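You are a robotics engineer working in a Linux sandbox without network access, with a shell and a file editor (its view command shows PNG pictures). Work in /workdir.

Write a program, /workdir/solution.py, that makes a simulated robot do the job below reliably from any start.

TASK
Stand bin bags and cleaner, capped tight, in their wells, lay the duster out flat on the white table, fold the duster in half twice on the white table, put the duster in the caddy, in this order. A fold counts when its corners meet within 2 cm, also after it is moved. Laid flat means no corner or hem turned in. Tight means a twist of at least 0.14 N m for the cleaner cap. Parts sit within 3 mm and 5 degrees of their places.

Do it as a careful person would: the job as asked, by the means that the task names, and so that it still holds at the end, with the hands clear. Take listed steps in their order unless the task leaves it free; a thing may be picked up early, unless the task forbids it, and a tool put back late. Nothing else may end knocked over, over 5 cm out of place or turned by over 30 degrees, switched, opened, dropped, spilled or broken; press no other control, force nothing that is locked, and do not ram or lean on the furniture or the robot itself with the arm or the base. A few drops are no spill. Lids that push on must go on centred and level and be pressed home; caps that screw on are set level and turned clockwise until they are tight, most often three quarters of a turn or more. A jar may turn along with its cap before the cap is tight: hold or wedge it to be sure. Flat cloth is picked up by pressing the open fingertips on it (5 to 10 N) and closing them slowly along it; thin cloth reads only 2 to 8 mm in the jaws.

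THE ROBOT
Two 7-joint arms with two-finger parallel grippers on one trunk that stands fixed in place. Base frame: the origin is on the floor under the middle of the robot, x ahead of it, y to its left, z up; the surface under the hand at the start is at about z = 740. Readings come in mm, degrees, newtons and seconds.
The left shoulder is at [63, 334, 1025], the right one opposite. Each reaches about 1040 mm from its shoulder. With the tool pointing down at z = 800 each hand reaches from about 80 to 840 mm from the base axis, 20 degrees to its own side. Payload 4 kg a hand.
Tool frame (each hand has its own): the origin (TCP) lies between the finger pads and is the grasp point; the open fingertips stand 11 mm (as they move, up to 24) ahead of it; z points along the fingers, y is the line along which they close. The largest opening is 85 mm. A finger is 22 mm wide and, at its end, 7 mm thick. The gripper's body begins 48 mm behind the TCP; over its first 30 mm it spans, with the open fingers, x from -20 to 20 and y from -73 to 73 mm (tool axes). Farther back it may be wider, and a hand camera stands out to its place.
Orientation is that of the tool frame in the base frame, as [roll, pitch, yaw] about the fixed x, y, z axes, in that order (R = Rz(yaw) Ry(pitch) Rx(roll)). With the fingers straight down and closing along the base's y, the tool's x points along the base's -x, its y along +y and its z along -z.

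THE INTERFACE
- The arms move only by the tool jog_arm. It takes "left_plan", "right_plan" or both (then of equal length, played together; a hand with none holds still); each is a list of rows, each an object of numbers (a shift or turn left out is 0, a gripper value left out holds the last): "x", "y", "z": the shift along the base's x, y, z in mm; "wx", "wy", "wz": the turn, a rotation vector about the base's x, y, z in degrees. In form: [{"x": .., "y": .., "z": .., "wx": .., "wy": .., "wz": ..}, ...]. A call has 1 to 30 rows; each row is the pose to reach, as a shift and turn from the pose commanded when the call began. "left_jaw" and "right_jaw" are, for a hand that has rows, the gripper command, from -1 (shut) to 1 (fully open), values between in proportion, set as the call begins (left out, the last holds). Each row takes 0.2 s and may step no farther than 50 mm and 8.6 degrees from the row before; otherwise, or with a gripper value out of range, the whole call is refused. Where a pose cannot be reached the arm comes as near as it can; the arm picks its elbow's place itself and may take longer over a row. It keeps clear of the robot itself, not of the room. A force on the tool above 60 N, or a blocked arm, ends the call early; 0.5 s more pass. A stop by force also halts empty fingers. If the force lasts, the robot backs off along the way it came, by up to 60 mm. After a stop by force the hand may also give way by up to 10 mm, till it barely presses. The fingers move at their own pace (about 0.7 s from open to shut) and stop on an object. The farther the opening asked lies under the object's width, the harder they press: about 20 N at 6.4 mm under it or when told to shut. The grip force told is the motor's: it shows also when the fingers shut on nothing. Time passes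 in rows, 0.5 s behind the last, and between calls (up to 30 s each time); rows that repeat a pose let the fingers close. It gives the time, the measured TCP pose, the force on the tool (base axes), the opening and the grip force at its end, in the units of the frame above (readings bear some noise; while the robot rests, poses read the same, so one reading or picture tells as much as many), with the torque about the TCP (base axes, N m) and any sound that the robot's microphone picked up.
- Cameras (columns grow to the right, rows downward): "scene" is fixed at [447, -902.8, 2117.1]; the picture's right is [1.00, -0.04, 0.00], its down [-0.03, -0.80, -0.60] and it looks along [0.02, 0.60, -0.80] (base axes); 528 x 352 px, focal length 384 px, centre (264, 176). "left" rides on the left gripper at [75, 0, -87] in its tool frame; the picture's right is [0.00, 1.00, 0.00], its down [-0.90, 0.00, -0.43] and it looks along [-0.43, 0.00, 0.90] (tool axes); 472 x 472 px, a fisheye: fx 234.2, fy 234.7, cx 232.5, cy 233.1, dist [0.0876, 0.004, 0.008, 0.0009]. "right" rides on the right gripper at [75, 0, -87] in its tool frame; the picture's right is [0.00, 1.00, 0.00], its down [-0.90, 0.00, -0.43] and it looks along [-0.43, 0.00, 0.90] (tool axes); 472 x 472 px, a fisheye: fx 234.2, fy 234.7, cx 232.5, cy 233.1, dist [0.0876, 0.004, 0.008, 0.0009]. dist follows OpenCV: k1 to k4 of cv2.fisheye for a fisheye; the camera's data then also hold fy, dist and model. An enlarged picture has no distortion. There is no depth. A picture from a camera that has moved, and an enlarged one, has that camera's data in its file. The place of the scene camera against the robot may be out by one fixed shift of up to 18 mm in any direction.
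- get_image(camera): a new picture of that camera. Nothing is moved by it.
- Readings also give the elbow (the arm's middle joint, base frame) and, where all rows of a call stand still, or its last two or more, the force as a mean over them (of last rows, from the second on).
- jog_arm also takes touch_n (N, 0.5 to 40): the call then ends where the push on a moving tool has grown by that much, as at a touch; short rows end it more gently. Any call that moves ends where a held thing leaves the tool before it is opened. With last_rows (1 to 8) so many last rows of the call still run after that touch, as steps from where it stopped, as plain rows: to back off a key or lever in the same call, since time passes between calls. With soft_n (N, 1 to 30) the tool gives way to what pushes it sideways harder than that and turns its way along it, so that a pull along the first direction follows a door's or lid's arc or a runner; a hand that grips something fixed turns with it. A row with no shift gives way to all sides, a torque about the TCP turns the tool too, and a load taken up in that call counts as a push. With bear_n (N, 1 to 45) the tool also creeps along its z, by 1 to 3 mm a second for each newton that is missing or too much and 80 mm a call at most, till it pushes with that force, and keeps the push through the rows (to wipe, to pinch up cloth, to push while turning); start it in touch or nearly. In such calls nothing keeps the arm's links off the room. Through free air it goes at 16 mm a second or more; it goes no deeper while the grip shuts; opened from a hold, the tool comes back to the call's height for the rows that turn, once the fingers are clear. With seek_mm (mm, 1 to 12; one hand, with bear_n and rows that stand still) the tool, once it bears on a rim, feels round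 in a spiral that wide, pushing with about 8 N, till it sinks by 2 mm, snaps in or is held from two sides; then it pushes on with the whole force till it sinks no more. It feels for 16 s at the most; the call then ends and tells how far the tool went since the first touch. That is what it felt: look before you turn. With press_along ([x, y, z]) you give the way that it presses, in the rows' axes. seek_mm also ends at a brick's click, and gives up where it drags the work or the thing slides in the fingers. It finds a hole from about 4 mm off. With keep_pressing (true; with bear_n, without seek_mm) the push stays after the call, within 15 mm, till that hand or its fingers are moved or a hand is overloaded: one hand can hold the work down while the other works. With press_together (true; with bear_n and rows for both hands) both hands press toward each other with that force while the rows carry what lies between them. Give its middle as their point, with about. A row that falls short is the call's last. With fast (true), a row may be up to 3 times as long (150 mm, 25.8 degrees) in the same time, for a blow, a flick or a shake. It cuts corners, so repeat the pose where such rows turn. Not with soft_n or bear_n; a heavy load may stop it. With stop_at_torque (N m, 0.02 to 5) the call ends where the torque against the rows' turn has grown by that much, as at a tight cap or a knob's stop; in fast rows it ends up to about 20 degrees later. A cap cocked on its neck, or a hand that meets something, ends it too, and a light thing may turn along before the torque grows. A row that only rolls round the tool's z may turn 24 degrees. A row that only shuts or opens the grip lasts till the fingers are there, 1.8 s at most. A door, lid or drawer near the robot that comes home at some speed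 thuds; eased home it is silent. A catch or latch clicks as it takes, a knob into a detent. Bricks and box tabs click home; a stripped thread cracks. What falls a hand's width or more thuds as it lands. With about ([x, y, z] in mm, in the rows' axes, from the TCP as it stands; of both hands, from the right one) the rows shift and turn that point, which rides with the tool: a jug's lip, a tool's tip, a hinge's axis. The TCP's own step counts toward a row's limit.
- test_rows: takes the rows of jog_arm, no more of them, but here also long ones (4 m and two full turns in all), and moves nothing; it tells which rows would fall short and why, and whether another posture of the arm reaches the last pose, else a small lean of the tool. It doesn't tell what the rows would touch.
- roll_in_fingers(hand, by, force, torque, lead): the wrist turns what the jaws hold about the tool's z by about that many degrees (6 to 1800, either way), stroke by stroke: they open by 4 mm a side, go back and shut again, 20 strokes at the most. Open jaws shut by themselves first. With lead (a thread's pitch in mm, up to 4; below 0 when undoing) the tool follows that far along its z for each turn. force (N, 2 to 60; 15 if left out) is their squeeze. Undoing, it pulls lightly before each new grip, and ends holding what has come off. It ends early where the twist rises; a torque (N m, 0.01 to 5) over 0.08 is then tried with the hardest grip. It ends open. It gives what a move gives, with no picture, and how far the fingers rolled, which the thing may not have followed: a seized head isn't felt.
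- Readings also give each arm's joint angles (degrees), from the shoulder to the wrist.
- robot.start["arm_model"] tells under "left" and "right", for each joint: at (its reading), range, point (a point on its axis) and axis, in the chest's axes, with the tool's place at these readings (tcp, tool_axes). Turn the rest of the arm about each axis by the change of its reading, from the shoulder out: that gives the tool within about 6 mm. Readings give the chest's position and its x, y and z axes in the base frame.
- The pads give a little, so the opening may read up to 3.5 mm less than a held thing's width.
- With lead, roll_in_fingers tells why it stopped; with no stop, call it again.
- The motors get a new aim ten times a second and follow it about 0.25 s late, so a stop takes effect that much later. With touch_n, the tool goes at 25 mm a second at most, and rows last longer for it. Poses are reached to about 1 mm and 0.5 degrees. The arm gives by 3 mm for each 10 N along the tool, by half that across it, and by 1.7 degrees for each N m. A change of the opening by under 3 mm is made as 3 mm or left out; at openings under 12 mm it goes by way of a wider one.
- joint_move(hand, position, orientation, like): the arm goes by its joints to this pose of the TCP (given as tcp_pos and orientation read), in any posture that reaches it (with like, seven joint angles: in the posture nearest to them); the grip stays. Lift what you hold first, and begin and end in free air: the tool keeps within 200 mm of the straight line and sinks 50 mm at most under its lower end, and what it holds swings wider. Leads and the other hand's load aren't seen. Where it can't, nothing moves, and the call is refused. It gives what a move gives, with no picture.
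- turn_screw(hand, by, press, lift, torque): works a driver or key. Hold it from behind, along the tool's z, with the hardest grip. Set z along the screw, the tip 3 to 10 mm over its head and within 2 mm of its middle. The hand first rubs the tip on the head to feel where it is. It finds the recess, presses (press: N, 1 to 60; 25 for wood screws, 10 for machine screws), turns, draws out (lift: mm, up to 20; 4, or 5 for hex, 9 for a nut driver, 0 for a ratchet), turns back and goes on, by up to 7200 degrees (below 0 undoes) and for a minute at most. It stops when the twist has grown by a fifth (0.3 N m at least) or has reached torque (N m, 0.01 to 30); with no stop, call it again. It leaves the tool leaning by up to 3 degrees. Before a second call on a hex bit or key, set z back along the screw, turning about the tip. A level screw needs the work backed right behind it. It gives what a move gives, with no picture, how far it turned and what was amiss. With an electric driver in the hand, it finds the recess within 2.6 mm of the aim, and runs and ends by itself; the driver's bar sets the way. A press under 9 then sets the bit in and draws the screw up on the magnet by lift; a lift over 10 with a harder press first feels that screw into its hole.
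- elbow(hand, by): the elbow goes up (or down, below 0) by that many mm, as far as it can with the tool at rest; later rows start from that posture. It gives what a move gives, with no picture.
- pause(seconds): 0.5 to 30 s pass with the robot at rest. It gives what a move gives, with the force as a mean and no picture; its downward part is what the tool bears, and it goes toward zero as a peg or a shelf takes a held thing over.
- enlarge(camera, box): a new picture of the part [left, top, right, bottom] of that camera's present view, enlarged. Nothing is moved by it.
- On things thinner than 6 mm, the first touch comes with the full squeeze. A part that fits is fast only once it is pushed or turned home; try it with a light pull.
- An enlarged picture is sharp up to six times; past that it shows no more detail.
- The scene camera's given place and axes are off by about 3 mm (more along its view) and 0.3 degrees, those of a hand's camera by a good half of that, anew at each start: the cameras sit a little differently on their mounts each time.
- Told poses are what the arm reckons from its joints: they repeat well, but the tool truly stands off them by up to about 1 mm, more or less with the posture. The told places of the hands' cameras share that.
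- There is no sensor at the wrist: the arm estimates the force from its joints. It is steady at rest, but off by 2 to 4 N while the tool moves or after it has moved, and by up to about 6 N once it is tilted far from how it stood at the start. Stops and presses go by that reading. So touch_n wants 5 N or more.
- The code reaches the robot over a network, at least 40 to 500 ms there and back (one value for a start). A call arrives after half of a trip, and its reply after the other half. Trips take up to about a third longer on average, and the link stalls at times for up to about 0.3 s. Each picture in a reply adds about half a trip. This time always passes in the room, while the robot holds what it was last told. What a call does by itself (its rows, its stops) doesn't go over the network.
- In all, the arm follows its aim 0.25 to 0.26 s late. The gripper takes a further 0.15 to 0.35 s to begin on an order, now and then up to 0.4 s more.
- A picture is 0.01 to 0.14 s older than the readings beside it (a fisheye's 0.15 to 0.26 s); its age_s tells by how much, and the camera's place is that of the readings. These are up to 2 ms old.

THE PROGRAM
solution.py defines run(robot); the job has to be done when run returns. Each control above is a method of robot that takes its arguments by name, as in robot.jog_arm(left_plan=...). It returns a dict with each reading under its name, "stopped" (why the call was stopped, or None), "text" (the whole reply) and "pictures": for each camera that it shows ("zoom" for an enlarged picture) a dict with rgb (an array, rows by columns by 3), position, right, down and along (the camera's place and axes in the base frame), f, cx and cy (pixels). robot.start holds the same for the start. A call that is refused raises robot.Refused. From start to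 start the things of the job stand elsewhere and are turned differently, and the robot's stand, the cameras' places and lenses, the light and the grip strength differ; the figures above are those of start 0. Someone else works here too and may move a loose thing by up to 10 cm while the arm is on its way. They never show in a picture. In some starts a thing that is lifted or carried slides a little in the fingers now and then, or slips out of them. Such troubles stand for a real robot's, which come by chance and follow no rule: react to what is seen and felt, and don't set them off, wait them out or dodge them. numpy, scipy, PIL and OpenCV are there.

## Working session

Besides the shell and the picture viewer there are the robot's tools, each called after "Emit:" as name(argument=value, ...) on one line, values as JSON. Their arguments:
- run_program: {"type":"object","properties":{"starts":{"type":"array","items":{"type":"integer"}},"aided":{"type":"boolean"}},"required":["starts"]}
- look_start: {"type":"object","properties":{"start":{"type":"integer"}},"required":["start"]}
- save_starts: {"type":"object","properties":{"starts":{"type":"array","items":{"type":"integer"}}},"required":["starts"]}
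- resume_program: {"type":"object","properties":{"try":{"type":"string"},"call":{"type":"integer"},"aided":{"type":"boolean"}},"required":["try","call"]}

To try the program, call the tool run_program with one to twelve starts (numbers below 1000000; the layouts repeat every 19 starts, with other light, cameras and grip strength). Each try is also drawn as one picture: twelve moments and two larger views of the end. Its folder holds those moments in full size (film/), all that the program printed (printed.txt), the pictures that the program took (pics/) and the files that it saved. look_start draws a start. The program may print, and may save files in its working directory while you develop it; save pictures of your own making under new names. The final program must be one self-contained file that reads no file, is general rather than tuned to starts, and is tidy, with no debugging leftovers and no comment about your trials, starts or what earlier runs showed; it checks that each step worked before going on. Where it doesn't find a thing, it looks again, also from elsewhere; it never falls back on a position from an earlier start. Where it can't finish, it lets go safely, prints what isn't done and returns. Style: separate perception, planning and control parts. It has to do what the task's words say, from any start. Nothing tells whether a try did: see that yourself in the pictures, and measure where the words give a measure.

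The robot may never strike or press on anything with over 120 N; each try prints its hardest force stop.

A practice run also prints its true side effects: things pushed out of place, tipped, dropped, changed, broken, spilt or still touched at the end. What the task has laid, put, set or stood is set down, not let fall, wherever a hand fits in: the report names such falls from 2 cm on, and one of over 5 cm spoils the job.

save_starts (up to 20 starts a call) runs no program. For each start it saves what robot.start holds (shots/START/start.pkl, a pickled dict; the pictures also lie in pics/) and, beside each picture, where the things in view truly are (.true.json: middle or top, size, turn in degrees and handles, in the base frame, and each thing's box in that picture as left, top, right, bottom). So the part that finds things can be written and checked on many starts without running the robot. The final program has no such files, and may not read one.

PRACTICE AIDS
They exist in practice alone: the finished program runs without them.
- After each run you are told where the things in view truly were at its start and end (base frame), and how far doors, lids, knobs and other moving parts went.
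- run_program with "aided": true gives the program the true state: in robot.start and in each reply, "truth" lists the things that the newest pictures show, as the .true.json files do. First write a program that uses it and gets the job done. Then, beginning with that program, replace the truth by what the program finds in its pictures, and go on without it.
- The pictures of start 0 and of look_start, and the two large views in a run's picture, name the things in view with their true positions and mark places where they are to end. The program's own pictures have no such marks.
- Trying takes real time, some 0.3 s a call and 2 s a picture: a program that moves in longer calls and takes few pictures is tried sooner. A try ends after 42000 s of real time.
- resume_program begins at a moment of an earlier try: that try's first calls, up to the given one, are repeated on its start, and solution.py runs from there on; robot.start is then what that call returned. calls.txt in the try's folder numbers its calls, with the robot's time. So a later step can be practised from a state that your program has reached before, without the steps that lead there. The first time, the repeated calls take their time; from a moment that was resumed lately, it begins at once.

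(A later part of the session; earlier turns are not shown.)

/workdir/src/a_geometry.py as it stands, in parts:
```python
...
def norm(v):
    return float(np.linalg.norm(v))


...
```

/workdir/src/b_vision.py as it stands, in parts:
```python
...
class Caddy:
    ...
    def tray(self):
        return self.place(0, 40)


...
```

```bash
cd /workdir && python3 dev/heights.py 60 && python3 - <<'E'
import pickle,numpy as np
rows=pickle.load(open('tmp/heights.pkl','rb'))
d3=lambda C:max(np.linalg.norm(a-b) for a in C for b in C)
out=[]
for r in rows:
    two=[s for s in r['st'] if s[0]=='two']; four=[s for s in r['st'] if s[0]=='four']; tray=[s for s in r['st'] if s[0]=='tray']
    if not two or not four: continue
    T=two[0][1]; F=four[0][1]
    f=lambda v:'(%3.0f,%3.0f)'%tuple(v[:2])
    out.append((r['ids'][3]%2,np.ptp(F[:,2]),f"{r['run']:14s} p{r['ids'][3]%2} two R{f(T[1]-T[0])} L{f(T[2]-T[3])} z{(T[:,2]-740).astype(int)} top{two[0][2]-740:.0f} | four {' '.join(f(c-F[0]) for c in F[1:])} z{(F[:,2]-740).astype(int)} top{four[0][2]-740:.0f} 3D {d3(F):.0f}"+(f" | tray {' '.join(f(c-tray[0][1][0]) for c in tray[0][1][1:])} z{(tray[0][1][:,2]-744).astype(int)} top{tray[0][2]-744:.0f} 3D {d3(tray[0][1]):.0f}" if tray else '')))
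for o in sorted(out): print(o[2])
E
```

```text
136
two parity 0 54 z med [ 3.  9. 11.  8.] q25 [ 3.  7. 10.  6.] q75 [ 5.   12.75 14.    9.75] top [16.  18.  25.7] 
two parity 1 70 z med [ 5. 13. 11.  3.] q25 [ 3. 10.  9.  3.] q75 [ 8. 16. 15.  5.] top [17. 19. 22.] 
four parity 0 51 z med [ 3.  8. 15. 23.] q25 [ 3.   6.5 14.  20. ] q75 [ 3.   9.  18.  25.5] top [33. 35. 38.] 2D<=20 0.84 3D<=20 0.31
four parity 1 69 z med [ 3.  9. 19. 28.] q25 [ 3.  8. 17. 25.] q75 [ 4. 11. 22. 32.] top [32. 37. 41.] 2D<=20 0.74 3D<=20 0.04
tray parity 0 43 z med [ 7. 12. 21. 26.] q25 [ 7. 10. 18. 25.] q75 [ 7.  14.  23.5 30.5] top [42. 44. 46.] 2D<=20 0.91 3D<=20 0.26
tray parity 1 46 z med [ 7. 13. 24. 30.] q25 [ 7. 12. 22. 27.] q75 [ 9.   15.75 31.5  36.75] top [39.5 44.  49.5] 2D<=20 0.70 3D<=20 0.09
091_start1123  p0 two R(  2, -8) L( -7,-10) z[ 5 11 14  8] top19 | four (  2, -9) ( -4, -3) (  3,  1) z[ 4  9 14 18] top36 3D 14 | tray ( -2, 10) (  2, -3) ( -5,-10) z[ 4 10 16 20] top40 3D 23
088_start60    p0 two R(  2, -9) L(  5, -8) z[ 6 17 13 14] top18 | four (  4, -9) (  5, -5) (  0,-10) z[ 4 10 17 19] top37 3D 18 | tray ( -8, 13) (-10,  5) ( -7,  3) z[ 3 10 15 21] top41 3D 20
091_start1124  p0 two R( -1,-12) L(  3,-10) z[ 3  5 11  8] top14 | four ( -1,-13) (  0,-15) ( -2,-17) z[ 3  5 13 18] top34 3D 23
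091_start1124  p0 two R( -4, -8) L(  2, -6) z[ 4 11 12  8] top19 | four ( -3, -8) ( -2,-12) ( -2, -8) z[ 4  8 13 20] top32 3D 18 | tray (  3, 12) (  3, 13) (  2,  2) z[ 4 12 18 23] top42 3D 19
099_start1407  p0 two R(  2, -9) L(  3,-10) z[ 4  9 16 10] top16 | four (  2,-11) (  0, -4) (  1, -3) z[ 3  7 13 19] top34 3D 16 | tray ( -2, 15) ( -9,  1) (-13, -6) z[ 3  6 14 18] top39 3D 27
084_start53    p0 two R(  5, -8) L(  6, -6) z[3 7 5 3] top18 | four (  5, -7) ( -9,-35) ( 52,146) z[ 3  8 20  3] top46 3D 192
086_start48    p0 two R( -5, -9) L(  8, -8) z[ 3  5 10  9] top31 | four ( -4, -9) ( -6,-10) ( -8, -8) z[ 3  5 14 20] top35 3D 20 | tray (  5, 11) (  5,  7) (  2, -3) z[ 3  6 15 23] top38 3D 22
088_start49    p0 two R(  5, -9) L(  5, -6) z[ 4 10 12 10] top17 | four (  4,-10) (  0,-13) (  1, -7) z[ 3  8 13 20] top38 3D 18 | tray ( -5, 12) ( -9,  9) (-10,  0) z[ 3  7 12 19] top41 3D 19
091_start1120  p0 two R(  2,-11) L(  3,-10) z[ 3  9 11  9] top15 | four (  3,-10) ( -7,-25) ( -8,-19) z[ 3  7 12 20] top38 3D 27
091_start1135  p0 two R(  2, -9) L(  7, -6) z[ 3  9 11 13] top17 | four (  2, -8) ( -1, -5) ( -5, -3) z[ 3  7 14 20] top36 3D 18 | tray ( -2, 14) ( -3,  3) ( -5, -5) z[ 3  9 19 25] top42 3D 25
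092_start1204  p0 two R(  4, -6) L(  5, -6) z[ 7 16 13 13] top18 | four (  4, -7) (  3, -9) (  2, -7) z[ 5 11 16 22] top36 3D 18 | tray ( -8,  7) ( -6,  5) ( -5,  0) z[ 4 11 17 22] top38 3D 19
092_start1204  p0 two R(  6, -5) L( -3, -4) z[ 5 12 17 12] top17 | four (  6, -5) (  3, -7) (  7,  6) z[ 4  9 15 21] top36 3D 19 | tray ( -6,  9) ( -3,  8) (-11, -5) z[ 5 10 19 22] top44 3D 21
092_start1205  p0 two R(  0,-14) L(  4,-12) z[ 3  9 11 10] top16 | four (  0,-14) (  0, -8) ( -2, -9) z[ 3  8 15 20] top34 3D 19 | tray (  1, 15) ( -6,  1) ( -4, -2) z[ 3  8 13 20] top41 3D 21
092_start1206  p0 two R( -5, -7) L( -1,-12) z[ 3  3 21 10] top21 | four ( -3, -9) ( -2,-11) ( -2,-12) z[ 3  6 13 20] top33 3D 21 | tray (  1, 14) ( -2, 12) ( -3,  8) z[ 3  5 13 20] top39 3D 19
092_start1208  p0 two R(  2, -8) L(  4, -9) z[ 3  8 17 10] top17 | four (  2, -9) (  2,-11) ( -1, -9) z[ 3  6 13 20] top37 3D 19 | tray ( -5, 12) ( -8, 11) ( -4,  6) z[ 3  7 12 20] top38 3D 18
092_start1208  p0 two R(  3, -6) L(  6, -8) z[ 5 17 11 13] top20 | four (  3, -9) (  2,-11) (  0, -9) z[ 3  8 13 20] top35 3D 19 | tray ( -2, 14) ( -7,  9) ( -7,  3) z[ 3  8 12 19] top38 3D 18
099_start1403  p0 two R( -3, -9) L(  2,-10) z[ 6  9 21  9] top21 | four ( -2, -9) (  2,-14) ( -1,-12) z[ 3  7 15 20] top34 3D 21 | tray (  5, 12) (  0, 11) ( -4,  2) z[ 3  6 16 22] top39 3D 21
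086_start45    p0 two R(  3, -5) L(  0,-14) z[ 5 12  9  7] top34 | four (  4, -5) (  3,-13) (  1, -4) z[ 3  9 16 21] top40 3D 19 | tray ( -8,  6) ( -8, 10) ( -8, -3) z[ 3  8 18 21] top41 3D 20
088_start59    p0 two R(  3, -8) L(  6, -7) z[ 4 14 10 12] top19 | four (  4, -9) (  3,-10) (  1, -6) z[ 3  9 15 21] top33 3D 19 | tray ( -7, 14) (-10,  8) ( -9,  0) z[ 3  9 14 20] top40 3D 19
088_start67    p0 two R(  1, -9) L(  3, -9) z[ 6 13 11  8] top16 | four (  1, -9) (  3, -4) (  0,  1) z[ 5 11 18 23] top36 3D 18 | tray ( -1, 12) ( -2,  1) ( -1, -9) z[ 5 13 18 22] top38 3D 23
092_start1201  p0 two R(  4, -6) L( -4, -5) z[ 7 15 15 10] top16 | four (  4, -6) ( -2,-14) (  3, -4) z[ 5 12 13 23] top35 3D 19 | tray (  4, 10) ( 11, 14) (  2,  1) z[ 5 13 16 22] top40 3D 21
092_start1203  p0 two R(  1,-10) L(  5, -7) z[ 5 10 10 10] top17 | four (  2,-10) (  0,-13) ( -4,-10) z[ 3  6 15 21] top36 3D 21 | tray ( -1, 12) (  2, 11) (  0,  2) z[ 4 10 19 24] top41 3D 20
092_start1207  p0 two R( 10, -3) L(  1, -4) z[ 7 13 18  9] top18 | four ( 10, -3) ( 13, -1) ( 13,  4) z[ 3  8 13 21] top34 3D 23 | tray ( -4,  8) ( -9,  2) (-10, -7) z[ 3  8 13 19] top39 3D 20
092_start1209  p0 two R(  1, -8) L(  8, -8) z[ 3  6 11  9] top17 | four (  1, -9) ( -1,-16) ( -6,-13) z[ 3  6 14 21] top33 3D 23 | tray (  1, 10) (  0, 16) ( -3,  5) z[ 3  6 18 29] top41 3D 27
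086_start40    p0 two R( -1, -5) L(  4, -7) z[ 7 12 10  6] top23 | four ( -2, -5) ( -3, -5) ( -4,  3) z[ 3  7 15 22] top33 3D 20 | tray (  2,  7) (  3,  4) (  0, -8) z[ 3  8 16 22] top39 3D 21
091_start1119  p0 two R(  1,-14) L(  8,-12) z[3 3 9 8] top28 | four (  0,-14) (  1,-11) ( -6,-11) z[ 3  5 17 22] top35 3D 23 | tray (  4, 14) ( -1,  9) (  1,  0) z[ 3  3 13 21] top38 3D 23
091_start1121  p0 two R(  2,-12) L(  6,-11) z[ 6 10  6  8] top17 | four (  2,-11) (  2, -6) ( -4, -5) z[ 3  7 17 22] top36 3D 20 | tray (  2, 12) ( -2,  2) (  1, -4) z[ 3  6 17 23] top40 3D 23
086_start40    p0 two R(  6, -3) L(  4, -3) z[ 3 13 14  8] top17 | four (  7, -2) (  9, -1) (  5,  9) z[ 3  8 17 23] top33 3D 22 | tray ( -7,  5) (-11, -1) (-13,-14) z[ 3  8 14 21] top42 3D 26
086_start56    p0 two R(  0, -9) L(  1,-10) z[ 3 15 22  6] top22 | four (  1, -9) (  1, -8) (  0, -5) z[ 3  8 14 23] top35 3D 21 | tray (  1, 17) (  0, 11) (  0,  6) z[ 3  8 14 21] top38 3D 19
088_start61    p0 two R(  1, -9) L(  6,-11) z[3 6 6 6] top15 | four (  2, -9) ( -1,-10) ( -3, -1) z[ 3  7 21 23] top29 3D 21 | tray (  2, 10) (  1,  8) ( -1, -6) z[ 3  6 25 28] top37 3D 27
088_start66    p0 two R(  1,-11) L(  4,-10) z[ 5 11 10  7] top16 | four (  2,-12) (  0,-10) ( -2,-10) z[ 3  5 17 23] top36 3D 22 | tray ( -1, 13) ( -5,  5) ( -6, -2) z[ 3  5 16 22] top40 3D 23
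092_start1211  p0 two R(  0,-12) L(  5,-10) z[ 3  6 10  9] top16 | four (  1,-11) ( -2,-14) ( -3,-13) z[ 3  6 17 23] top29 3D 24 | tray (  5, 13) (  6, 12) (  5,  6) z[ 3  7 21 26] top41 3D 24
099_start205   p0 two R(  3, -9) L(  2, -9) z[ 3  7 12  7] top17 | four (  2,-10) (  4,-10) (  2,-10) z[ 3  7 16 23] top33 3D 22 | tray (  0, 13) ( -5,  9) ( -5,  5) z[ 3  6 14 20] top38 3D 18
084_start42    p0 two R( -8,-11) L(  2,-12) z[4 9 9 4] top18 | four ( -7,-11) ( -6,-20) ( -8,-21) z[ 3  9 18 24] top36 3D 31 | tray ( 11, 15) (  6, 19) (  3, 15) z[ 3 17 31 35] top44 3D 35
088_start64    p0 two R(  2,-11) L(  6, -8) z[3 7 8 7] top17 | four (  2,-10) ( -1,-22) ( -8,-12) z[ 3  6 18 24] top35 3D 27
091_start1129  p0 two R( -6,-14) L(  6,-13) z[3 9 8 7] top17 | four ( -5,-13) ( -4, -6) ( -8, -8) z[ 4  8 20 25] top34 3D 24 | tray (  8, 21) (  8,  7) ( 11,  5) z[ 3 12 22 27] top40 3D 27
092_start1201  p0 two R(  3, -8) L(  2, -9) z[ 3  7 20  3] top20 | four (  3, -9) (  6, -9) (  4, -7) z[ 3  7 14 24] top33 3D 22 | tray ( -2, 12) ( -8, 10) ( -9,  1) z[ 3  5 14 22] top41 3D 21
099_start1400  p0 two R(  4,-11) L(  4, -9) z[ 3  7 13  9] top17 | four (  4,-11) (  4, -9) (  1, -8) z[ 3  7 18 24] top33 3D 22 | tray (  1, 11) ( -8,  8) (-10, -1) z[ 3  6 21 25] top40 3D 25
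088_start58    p0 two R( -4, -8) L(  0, -9) z[ 3  6 14  6] top15 | four ( -3, -8) ( -3,-15) ( -4, -8) z[ 3  6 15 26] top28 3D 25
092_start1207  p0 two R( -1,-12) L(  6,-10) z[3 5 5 3] top30 | four ( -1,-13) (  0,-14) ( -8,-12) z[ 3  5 20 26] top34 3D 27 | tray (  8, 15) (  1, 13) (  3,  6) z[ 3  5 20 26] top43 3D 24
086_start47    p0 two R(  0,-10) L(  8,-10) z[ 3  6 10  3] top32 | four (  0, -9) (  1,-22) ( -4,-10) z[ 3  7 18 27] top37 3D 27 | tray ( -3,  7) ( -9, 17) (-11,  1) z[ 3  6 22 40] top44 3D 39
088_start64    p0 two R(  2,-12) L(  6,-12) z[ 3 13  8  7] top17 | four (  3,-12) (  1,-21) ( -3,-20) z[ 3 10 21 27] top36 3D 31
086_start41    p0 two R(  4, -7) L(  6, -6) z[ 5 11 17  3] top25 | four (  5, -6) (  2,-10) ( -3, -1) z[ 5 11 15 31] top33 3D 26 | tray ( -5, 10) ( -5, 12) ( -5, -3) z[ 5 13 22 38] top40 3D 34
084_start43    p0 two R(  3,-12) L( 11,-11) z[ 3  6 13  6] top25 | four (  3,-12) (  1,-19) ( -3,-14) z[ 3  7 16 30] top31 3D 31 | tray ( -1, 14) (  2, 17) (  3,  5) z[ 3  5 16 34] top38 3D 32
084_start48    p0 two R(  3, -9) L(  5, -8) z[ 5 11 14  3] top22 | four (  3,-10) (  1,-22) ( -7,-24) z[ 3  8 12 30] top40 3D 37
092_start1202  p0 two R(  9, -3) L(  1, -4) z[3 7 9 3] top22 | four ( 10, -3) (  5,-13) (  7,  3) z[ 3  8 17 30] top35 3D 28 | tray ( -8,  7) (  0, 14) ( -4, -3) z[ 3  6 19 26] top32 3D 24
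091_start1127  p0 two R( -1,-10) L(  3,-12) z[ 3  5 17  9] top19 | four ( -1,-11) ( -4,-29) ( -8,-26) z[ 3  5 15 31] top39 3D 39
088_start62    p0 two R(  4, -5) L(  0, -7) z[ 8 16  9  3] top19 | four (  2, -7) (  3, -6) (  4, -3) z[ 5 11 26 34] top34 3D 29 | tray (  2, 10) (  2,  9) (  1, -1) z[ 5 14 26 33] top33 3D 28
092_start1202  p0 two R(  2, -7) L(  5, -7) z[ 4 12 15  6] top20 | four (  2, -7) ( -2,-15) ( -1, -4) z[ 4 14 19 34] top34 3D 30 | tray (  1,  9) (  2, 11) ( -3, -4) z[ 3  9 19 35] top39 3D 32
099_start1406  p0 two R(  4, -8) L(  5,-10) z[ 8 15 11  3] top20 | four (  3, -8) (  2, -3) ( -1, -2) z[ 4 12 23 34] top34 3D 30 | tray (  3, 14) (  8,  6) ( 10,  1) z[ 3 15 22 29] top39 3D 28
088_start63    p0 two R(  4, -9) L(  4, -4) z[ 3 15 12  3] top20 | four (  4, -8) (  2, -5) (  0,  1) z[ 3 17 24 34] top35 3D 31 | tray ( -3,  5) (  1,  2) (  2, -8) z[ 3 23 30 38] top38 3D 36
088_start69    p1 two R( -6, -5) L(  4, -8) z[ 4 15 22 13] top22 | four ( -4, -6) ( -9,-12) (-11, -8) z[ 3  7  9 16] top34 3D 19 | tray (  7, 12) (  9, 15) ( 12,  7) z[ 3  5 10 18] top34 3D 20
088_start58    p1 two R( -7, -7) L( -3, -7) z[ 6 20 11  7] top22 | four ( -5, -7) (-11,-15) ( -4,-10) z[ 5 10 18 21] top40 3D 23 | tray (  7,  5) ( 16, 10) (  9,  2) z[ 4  8 18 18] top41 3D 23
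088_start57    p1 two R(  5, -4) L(  2, -6) z[ 5 15 13  6] top19 | four (  5, -4) (  3,-10) (  6,  5) z[ 5 10 19 22] top31 3D 19
091_start1137  p1 two R( -7, -8) L(  7, -9) z[ 7 17  8  5] top20 | four ( -6, -9) ( -6,-24) (-10,-20) z[ 4  9 15 21] top39 3D 28
086_start47    p1 two R(  5, -3) L(  6, -1) z[ 3 20 14  8] top20 | four (  6, -3) (  4,-11) (  4, 10) z[ 3  9 15 21] top39 3D 22 | tray ( -8,  3) ( -2,  9) ( -6,-11) z[11 26 33 34] top47 3D 26
091_start1130  p1 two R( -1, -8) L( -8, -6) z[10 16  9  3] top21 | four ( -1, -7) (-15,-22) ( -5,-10) z[ 3  9 16 21] top34 3D 30
092_start1204  p1 two R(  8, -1) L(  3, -1) z[ 3 13 13  7] top19 | four (  8, -2) (  8,-11) ( 10, 11) z[ 3  9 18 21] top37 3D 23 | tray (-14,  3) (-12,  9) (-16,-11) z[18 25 35 32] top45 3D 24
092_start1206  p1 two R( -4, -9) L(  0, -8) z[ 3  6 10  5] top19 | four ( -3, -8) ( -6,-14) (  2,  3) z[ 3  6 19 21] top36 3D 22 | tray (  3,  9) ( 10, 14) ( -1, -6) z[ 3  6 17 22] top42 3D 23
099_start1408  p1 two R( -6, -6) L(  3, -7) z[ 5 17 13  9] top19 | four ( -5, -7) ( -2,-12) (  4,  3) z[ 4 10 18 22] top39 3D 19 | tray (  5,  6) (  1,  9) ( -8, -8) z[ 6 19 28 27] top42 3D 24
086_start46    p1 two R(  4, -7) L(  6, -5) z[ 3  7 11  7] top21 | four (  5, -7) (  6,-14) (  8,  1) z[ 3  8 13 22] top39 3D 21 | tray ( -4,  7) ( -9, 10) (-16,-11) z[ 3  5 14 18] top46 3D 25
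091_start1130  p1 two R(  5,  0) L( -4, -1) z[ 3 18 10  5] top22 | four (  5,  0) (  0, -4) (  8, 12) z[ 3 15 22 21] top37 3D 23
092_start1206  p1 two R( -6, -6) L( -4, -5) z[ 7 10 12  3] top17 | four ( -5, -7) ( -7,-19) ( -2,-13) z[ 3  5 16 22] top37 3D 24 | tray (  7,  5) ( 12, 13) (  5,  3) z[ 3  8 28 31] top36 3D 31
091_start1119  p1 two R( -5, -6) L( -2, -8) z[ 4 20 10  4] top20 | four ( -3, -7) ( -5,-14) ( -1,-12) z[ 3 10 18 23] top43 3D 23 | tray (  1,  4) (  6,  9) ( -3, -2) z[ 3  9 18 21] top38 3D 18
091_start1127  p1 two R(  2, -4) L(  3, -4) z[ 5 12  9  4] top19 | four (  2, -4) (  0,-15) (  5,  4) z[ 5 12 19 25] top37 3D 21
091_start1130  p1 two R( -3, -4) L(  6, -7) z[ 4 24 11 10] top24 | four ( -1, -5) ( -6, -9) (  0,  8) z[ 5 13 23 25] top36 3D 22
092_start1201  p1 two R( 15, -7) L(  4, -4) z[4 3 9 6] top20 | four ( 16, -5) ( 14,-16) ( 18,  3) z[ 3  3 18 23] top38 3D 27 | tray (-12,  4) ( -6, 13) (-11, -7) z[ 3  4 18 21] top44 3D 22
092_start1202  p1 two R(  3, -6) L( 11, -7) z[ 3 12 11 10] top17 | four (  3, -7) (  2,-17) ( -6, -8) z[ 3  9 20 23] top38 3D 24 | tray ( -4, 10) ( -3, 12) ( -1, -2) z[ 3  8 21 24] top35 3D 22
084_start54    p1 two R(-11,-12) L(  2,-12) z[ 6 17  9  4] top18 | four ( -9,-12) ( -9,-20) ( -3,-12) z[ 4  9 17 25] top37 3D 25 | tray (  9, 14) (  7, 17) (  0,  1) z[ 3  6 14 21] top42 3D 22
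091_start1120  p1 two R(  2, -6) L( 10, -7) z[ 5 17  9 10] top20 | four (  3, -5) (  0, -9) ( -1,  4) z[ 4 14 20 25] top34 3D 21 | tray ( -3,  8) (  2,  9) ( -2,-10) z[ 4 13 18 23] top42 3D 22
092_start1209  p1 two R(  4, -6) L(  6, -8) z[ 3  7 20  3] top20 | four (  5, -6) (  0,-13) ( -2, -3) z[ 3  8  9 24] top34 3D 21 | tray (  0,  8) (  5, 12) (  3, -3) z[ 3  8 13 23] top40 3D 20
091_start1119  p1 two R( -1,  3) L( -5, -4) z[11 26 15  3] top26 | four (  0, -1) (-10,-14) (  0,  0) z[ 8 14 15 30] top35 3D 23
091_start1124  p1 two R(  0, -6) L( -6, -5) z[ 5 12  9  3] top20 | four ( -1, -6) ( -6,-14) (  6,  5) z[ 5 10 24 27] top37 3D 24
091_start1127  p1 two R(  3, -8) L(  3, -8) z[4 9 9 4] top20 | four (  2, -7) ( -1,-11) (  3,  6) z[ 4 11 22 26] top36 3D 23
099_start1402  p1 two R(  4, -5) L(  3, -4) z[ 3  7 13  3] top17 | four (  5, -5) (  1,-17) (  4, -4) z[ 3  8 19 25] top34 3D 23 | tray ( -3,  7) (  4, 11) ( -2, -6) z[ 3  8 18 22] top39 3D 20
099_start1404  p1 two R(  6, -6) L( -1, -7) z[ 3  7 22  3] top22 | four (  7, -6) (  1,-13) (  9,  5) z[ 3  8 15 25] top33 3D 24 | tray ( -4,  8) ( -6, 13) (-14, -4) z[ 4 12 30 39] top44 3D 38
099_start1409  p1 two R( -7, -5) L( -2, -9) z[ 4 19  9  5] top20 | four ( -6, -6) ( -7,-17) ( -3,-16) z[ 3  9 20 25] top40 3D 27 | tray (  4,  6) (  5, 13) ( -3,  2) z[ 3  8 16 21] top40 3D 19
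086_start38    p1 two R(  2, -6) L(  5, -7) z[ 3 12  8  6] top21 | four (  3, -6) ( -1,-13) (  6,  4) z[ 3 12 25 26] top37 3D 26 | tray ( -1,  7) (  5, 11) ( -4, -7) z[ 3 11 19 23] top40 3D 22
088_start67    p1 two R(  5, -4) L( -1, -3) z[ 8 14 17  3] top19 | four (  5, -4) (  3, -3) (  5, 11) z[ 6 12 18 29] top30 3D 26 | tray ( -7,  5) ( -5,  3) ( -9,-13) z[ 5  8 20 24] top35 3D 25
092_start1207  p1 two R(  3, -9) L(  6, -7) z[4 9 9 9] top21 | four (  4,-10) (  0,-12) (  4,  4) z[ 3  9 23 26] top37 3D 24 | tray ( -7,  8) ( -5,  8) (-10,-10) z[ 6 10 29 28] top39 3D 26
088_start64    p1 two R(  3, -3) L(  1, -5) z[4 9 9 3] top20 | four (  3, -3) ( -3, -6) ( -1,  6) z[ 4  9 23 28] top38 3D 25 | tray ( -3,  5) (  3,  9) ( -4, -8) z[ 5  9 20 26] top36 3D 23
091_start1137  p1 two R(  1, -3) L( -6, -2) z[ 8 14 14  3] top18 | four (  1, -3) ( -9,-17) ( -2, -2) z[ 4  9 18 28] top35 3D 24
092_start1205  p1 two R(  3, -9) L(  4, -9) z[ 5 12 16  3] top18 | four (  4, -8) ( -1,-13) (  3,  1) z[ 3 11 15 27] top32 3D 24 | tray ( -2,  9) (  5, 10) ( -1, -4) z[ 3 10 15 22] top39 3D 19
092_start1211  p1 two R(  5,-10) L(  4,-11) z[ 6 14 17  4] top18 | four (  5,-10) ( -1,-16) ( -1, -9) z[ 3 10 17 27] top31 3D 26 | tray ( -4, 10) (  3, 10) (  3, -2) z[ 3  9 16 22] top36 3D 19
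086_start53    p1 two R(  4, -6) L(  6, -5) z[ 3  7 11 10] top19 | four (  4, -6) ( -1,-24) (  0,-14) z[ 3  7 17 28] top37 3D 29 | tray ( -4,  7) (  1, 18) (  1,  3) z[ 3  7 19 24] top39 3D 24
086_start55    p1 two R( -1, -2) L( -1, -4) z[ 3 12 10  4] top16 | four ( -1, -2) ( -4, -9) (  0,  9) z[ 3 11 24 28] top36 3D 27 | tray (  0,  4) (  4,  7) ( -3,-12) z[ 3  9 22 25] top37 3D 25
088_start58    p1 two R(  2, -7) L(  6, -7) z[ 3 10  7  3] top20 | four (  2, -7) ( -1,-12) (  3,  5) z[ 3 11 25 28] top39 3D 26
088_start69    p1 two R( 10,  0) L(  2, -2) z[ 3 14  9  3] top19 | four ( 11,  0) (  8, -6) ( 12, 12) z[ 3  9 23 28] top34 3D 30
091_start1125  p1 two R(  4, -7) L(  3, -7) z[ 3 10 15  5] top15 | four (  5, -7) (  2,-11) (  0, -2) z[ 3  8 18 28] top37 3D 25 | tray ( -6,  6) ( -7,  6) ( -9, -7) z[ 3  7 20 26] top39 3D 26
092_start1208  p1 two R( -2, -6) L( -2,-10) z[ 5 10  9  3] top19 | four ( -2, -5) ( -6,-11) (  3,  3) z[ 5 11 27 30] top37 3D 25 | tray (  5,  6) ( 11, 10) (  1, -7) z[ 8 11 22 26] top42 3D 20
099_start1401  p1 two R( -6,-13) L( 11,-13) z[ 9 12  7  5] top18 | four ( -5,-13) ( -6,-25) (-14,-24) z[ 3  5 21 28] top36 3D 37 | tray (  9, 13) ( 12, 19) ( 14, 12) z[ 3  4 16 25] top40 3D 29
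088_start67    p1 two R( -3, -5) L( -2, -2) z[ 8 13 13  3] top18 | four ( -3, -5) ( -6, -8) ( -3,  3) z[ 3  7 23 29] top31 3D 26 | tray (  0,  8) (  5,  9) (  1, -6) z[ 3  9 25 30] top34 3D 28
091_start1123  p1 two R(  1, -8) L(  4, -9) z[ 4 13 11  4] top20 | four (  2, -7) ( -1, -5) (  0,  6) z[ 3 13 18 29] top41 3D 27 | tray ( -2,  7) (  6,  5) (  0,-12) z[ 4 12 17 26] top42 3D 25
091_start1137  p1 two R( -1, -3) L(  3, -6) z[ 8 15  8  3] top19 | four ( -1, -3) ( -3, -9) (  0,  9) z[ 7 13 22 33] top33 3D 28
092_start1210  p1 two R(  8, -1) L(  4, -1) z[ 9 16  9  3] top18 | four (  8,  0) (  5,-14) (  7,  0) z[ 5 11 23 31] top38 3D 27 | tray ( -6,  1) (  1, 10) ( -3, -5) z[14 20 37 40] top43 3D 27
088_start57    p1 two R( -5, -6) L( -4, -6) z[ 8 12 19  3] top20 | four ( -5, -6) ( -8,-10) ( -3,  2) z[ 4  7 16 31] top32 3D 27 | tray (  6,  7) ( 11, 10) (  0, -8) z[ 4  8 21 32] top35 3D 29
091_start1120  p1 two R( -4, -6) L( -2, -9) z[10 20 18  3] top20 | four ( -4, -7) ( -3,-22) (  4,-16) z[ 3  7 14 30] top37 3D 32
092_start1210  p1 two R(  0, -5) L(  3, -7) z[ 6 13 12  3] top19 | four (  1, -5) ( -3,-11) ( -3, -8) z[ 4 11 20 31] top39 3D 28 | tray ( -3,  5) (  0,  7) ( -4, -3) z[12 21 35 40] top45 3D 28
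088_start69    p1 two R(  2, -8) L(  7, -8) z[ 3 13 11  3] top17 | four (  2, -8) (  0,-15) ( -1, -6) z[ 3 13 19 31] top31 3D 29
091_start1120  p1 two R( -5, -4) L( -7, -6) z[ 9 18 17  3] top19 | four ( -3, -5) (-11,-26) (  0,-16) z[ 3  7 19 31] top38 3D 32
091_start1135  p1 two R(  5, -6) L(  1, -5) z[ 6 12 18  5] top18 | four (  6, -7) (  4,-13) (  7,  5) z[ 3  8 13 31] top32 3D 29
086_start45    p1 two R(  0, -2) L( -1, -5) z[10 16 12  4] top17 | four (  0, -2) ( -2,-17) (  1,-11) z[ 3  8 24 32] top38 3D 31 | tray (  3,  1) (  6, 12) ( -2, -1) z[ 4  9 23 27] top42 3D 23
086_start46    p1 two R(  1,  5) L( -3,  0) z[ 8 27 17  3] top27 | four (  6, -2) ( -3,-25) (  3,-13) z[ 5 13 17 34] top41 3D 32 | tray ( -3,  2) (  9, 21) ( -1,  6) z[ 3 11 20 35] top41 3D 33
086_start50    p1 two R(  5, -9) L(  6, -6) z[ 8 16 17  3] top21 | four (  5, -9) (  5,-12) (  2, -5) z[ 3  9 22 32] top40 3D 29 | tray ( -5, 10) ( -6, 11) ( -7, -2) z[ 6 11 24 32] top40 3D 27
088_start57    p1 two R( -5, -2) L( -4, -6) z[ 7 17 11  3] top18 | four ( -5, -3) ( -9,-15) (  1,  5) z[ 4 10 19 33] top36 3D 29
091_start1119  p1 two R(  0,-12) L(  9,-13) z[ 7 13  9  3] top18 | four (  1,-12) ( -1,-11) ( -8,-12) z[ 4  9 22 33] top41 3D 32
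091_start1124  p1 two R( -5, -4) L(  1, -9) z[ 3 14  9  3] top19 | four ( -6, -5) ( -7,-13) (  3,  3) z[ 3 13 26 32] top35 3D 29
091_start1130  p1 two R( -4, -8) L( -3, -2) z[ 8 14 13  3] top19 | four ( -2, -7) ( -9,-14) ( -1,  3) z[ 3  8 21 32] top33 3D 29
092_start1203  p1 two R( -8, -7) L(  0,-10) z[ 8  9 13  3] top16 | four ( -7, -7) ( -7,-15) ( -3, -8) z[ 5  5 17 34] top36 3D 30 | tray (  6,  7) ( 13, 13) (  9,  0) z[18 21 34 47] top47 3D 30
091_start1129  p1 two R(  8,  0) L( -5,  0) z[11 20 17  3] top20 | four (  9,  0) (  0, -9) ( 10, 13) z[ 5 12 20 35] top35 3D 34
091_start1123  p1 two R( -5, -5) L( -1, -6) z[ 9 12  9  3] top17 | four ( -5, -5) ( -4, -3) ( -6,  8) z[ 7 10 26 38] top42 3D 33 | tray (  5,  4) (  5,  3) ( -2,-12) z[ 6 12 28 35] top39 3D 31
092_start1203  p1 two R(  3,-10) L(  8, -8) z[ 8 16  8  3] top18 | four (  3, -9) (  1,-15) ( -1, -5) z[ 4 11 21 35] top40 3D 31 | tray ( -4,  6) ( -1,  8) (  0, -4) z[ 4 14 26 34] top36 3D 30
091_start1137  p1 two R(  3, -6) L(  2, -5) z[ 8 14 15  9] top19 | four (  4, -6) (  0, -7) (  1,  7) z[ 4 10 26 36] top36 3D 33 | tray ( -4,  5) (  0,  6) ( -5,-11) z[ 3  8 19 25] top37 3D 25
092_start1205  p1 two R( -3, -7) L( -3, -8) z[ 7 13 19  3] top20 | four ( -2, -7) ( -2,-14) ( -1, -9) z[ 3  8 14 36] top37 3D 34 | tray (  6, 10) (  5, 14) ( -1,  3) z[ 3  7 17 32] top39 3D 29
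092_start1211  p1 two R(  1, -6) L(-10, -3) z[ 5 13 16  3] top22 | four (  2, -6) (-13,-18) ( -3, -8) z[ 3  8 27 36] top36 3D 34 | tray ( -1,  4) ( 15, 11) (  4, -3) z[ 3  9 28 33] top42 3D 31
091_start1122  p1 two R( 10, -4) L(  5, -3) z[ 3  8 10  3] top20 | four ( 10, -4) (  5, -4) (  2, 10) z[ 3  8 20 37] top43 3D 35 | tray ( -9,  4) ( -2, -2) ( -5,-16) z[ 3  7 25 34] top36 3D 35
086_start48    p1 two R(  7,  3) L( -2,  4) z[ 4 15 12  3] top33 | four (  7,  2) ( -1, -8) (  4, 15) z[ 3  9 22 38] top38 3D 38 | tray ( -7,  1) (  2,  8) ( -6,-14) z[ 3  9 18 27] top39 3D 28
091_start1127  p1 two R(  3, -4) L(  3, -7) z[ 4 10 11  3] top17 | four (  3, -4) (  0,-10) (  1,  6) z[ 4  9 18 40] top40 3D 37
092_start1210  p1 two R( -3, -4) L( -7, -5) z[ 5 10 12  3] top22 | four ( -1, -3) (-15,-16) ( -9, -4) z[ 3  8 24 41] top41 3D 39 | tray (  3,  5) ( 16, 14) (  9,  0) z[ 3  7 22 36] top47 3D 34
099_start1410  p1 two R(  6, -4) L( 17, 16) z[ 3  7 27  3] top27 | four (  6, -3) (  4,-16) ( -4,  0) z[ 3  7 14 43] top43 3D 40 | tray ( -6,  6) (  4, 21) (  9,  6) z[14 19 33 50] top50 3D 38
```

```bash
cd /workdir && ls runs/*/v*.png | sed -E 's/.*v[0-9]+_//' | sort | uniq -c | sort -rn | head -30; ls runs/092_start1208/ | head -60; python3 -c "import mujoco" ; nproc; free -g; df -h . | tail -1
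```

```text
   2253 look.png
     29 drop.png
     18 own.png
     18 hung.png
     16 top.png
     11 laid.png
      8 strip.png
      8 pack.png
      6 tray.png
      5 ridge.png
      5 end.png
      4 pinched.png
      4 held2.png
      3 sec.png
      3 s1.png
      3 pinched2.png
      3 over.png
      3 l0.png
      3 held.png
      2 tamped.png
      2 shut.png
      2 pushed_r.png
      2 pushed.png
      2 pressed.png
      2 pre.png
      2 mid.png
      2 l40.png
      2 l40-0.png
      2 fed.png
      2 down.png
calls.txt
film
film.png
k1001_look.pkl
k1027_look.pkl
k1056_look.pkl
k1084_look.pkl
k1113_look.pkl
k1140_look.pkl
k1168_look.pkl
k1195_look.pkl
k1222_look.pkl
k1244_look.pkl
k1269_look.pkl
k1284_look.pkl
k1297_look.pkl
k1308_look.pkl
k1324_look.pkl
k1340_look.pkl
k187_look.pkl
k214_look.pkl
k243_look.pkl
k270_look.pkl
k280_look.pkl
k304_look.pkl
k329_look.pkl
k344_look.pkl
k357_look.pkl
k368_look.pkl
k384_look.pkl
k400_look.pkl
k407_look.pkl
k425_look.pkl
k458_look.pkl
k484_look.pkl
k509_look.pkl
k539_look.pkl
k566_look.pkl
k594_look.pkl
k625_look.pkl
k653_look.pkl
k682_look.pkl
k711_look.pkl
k742_look.pkl
k773_look.pkl
k800_look.pkl
k829_look.pkl
k857_look.pkl
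k879_look.pkl
k904_look.pkl
k919_look.pkl
k932_look.pkl
k943_look.pkl
k959_look.pkl
k975_look.pkl
k982_look.pkl
log.txt
pics
printed.txt
solution.py
2
               total        used        free      shared  buff/cache   available
Mem:               3           0           3           0           0           3
Swap:              0           0           0
/dev/vda        252G   13G   70G  15% /
```

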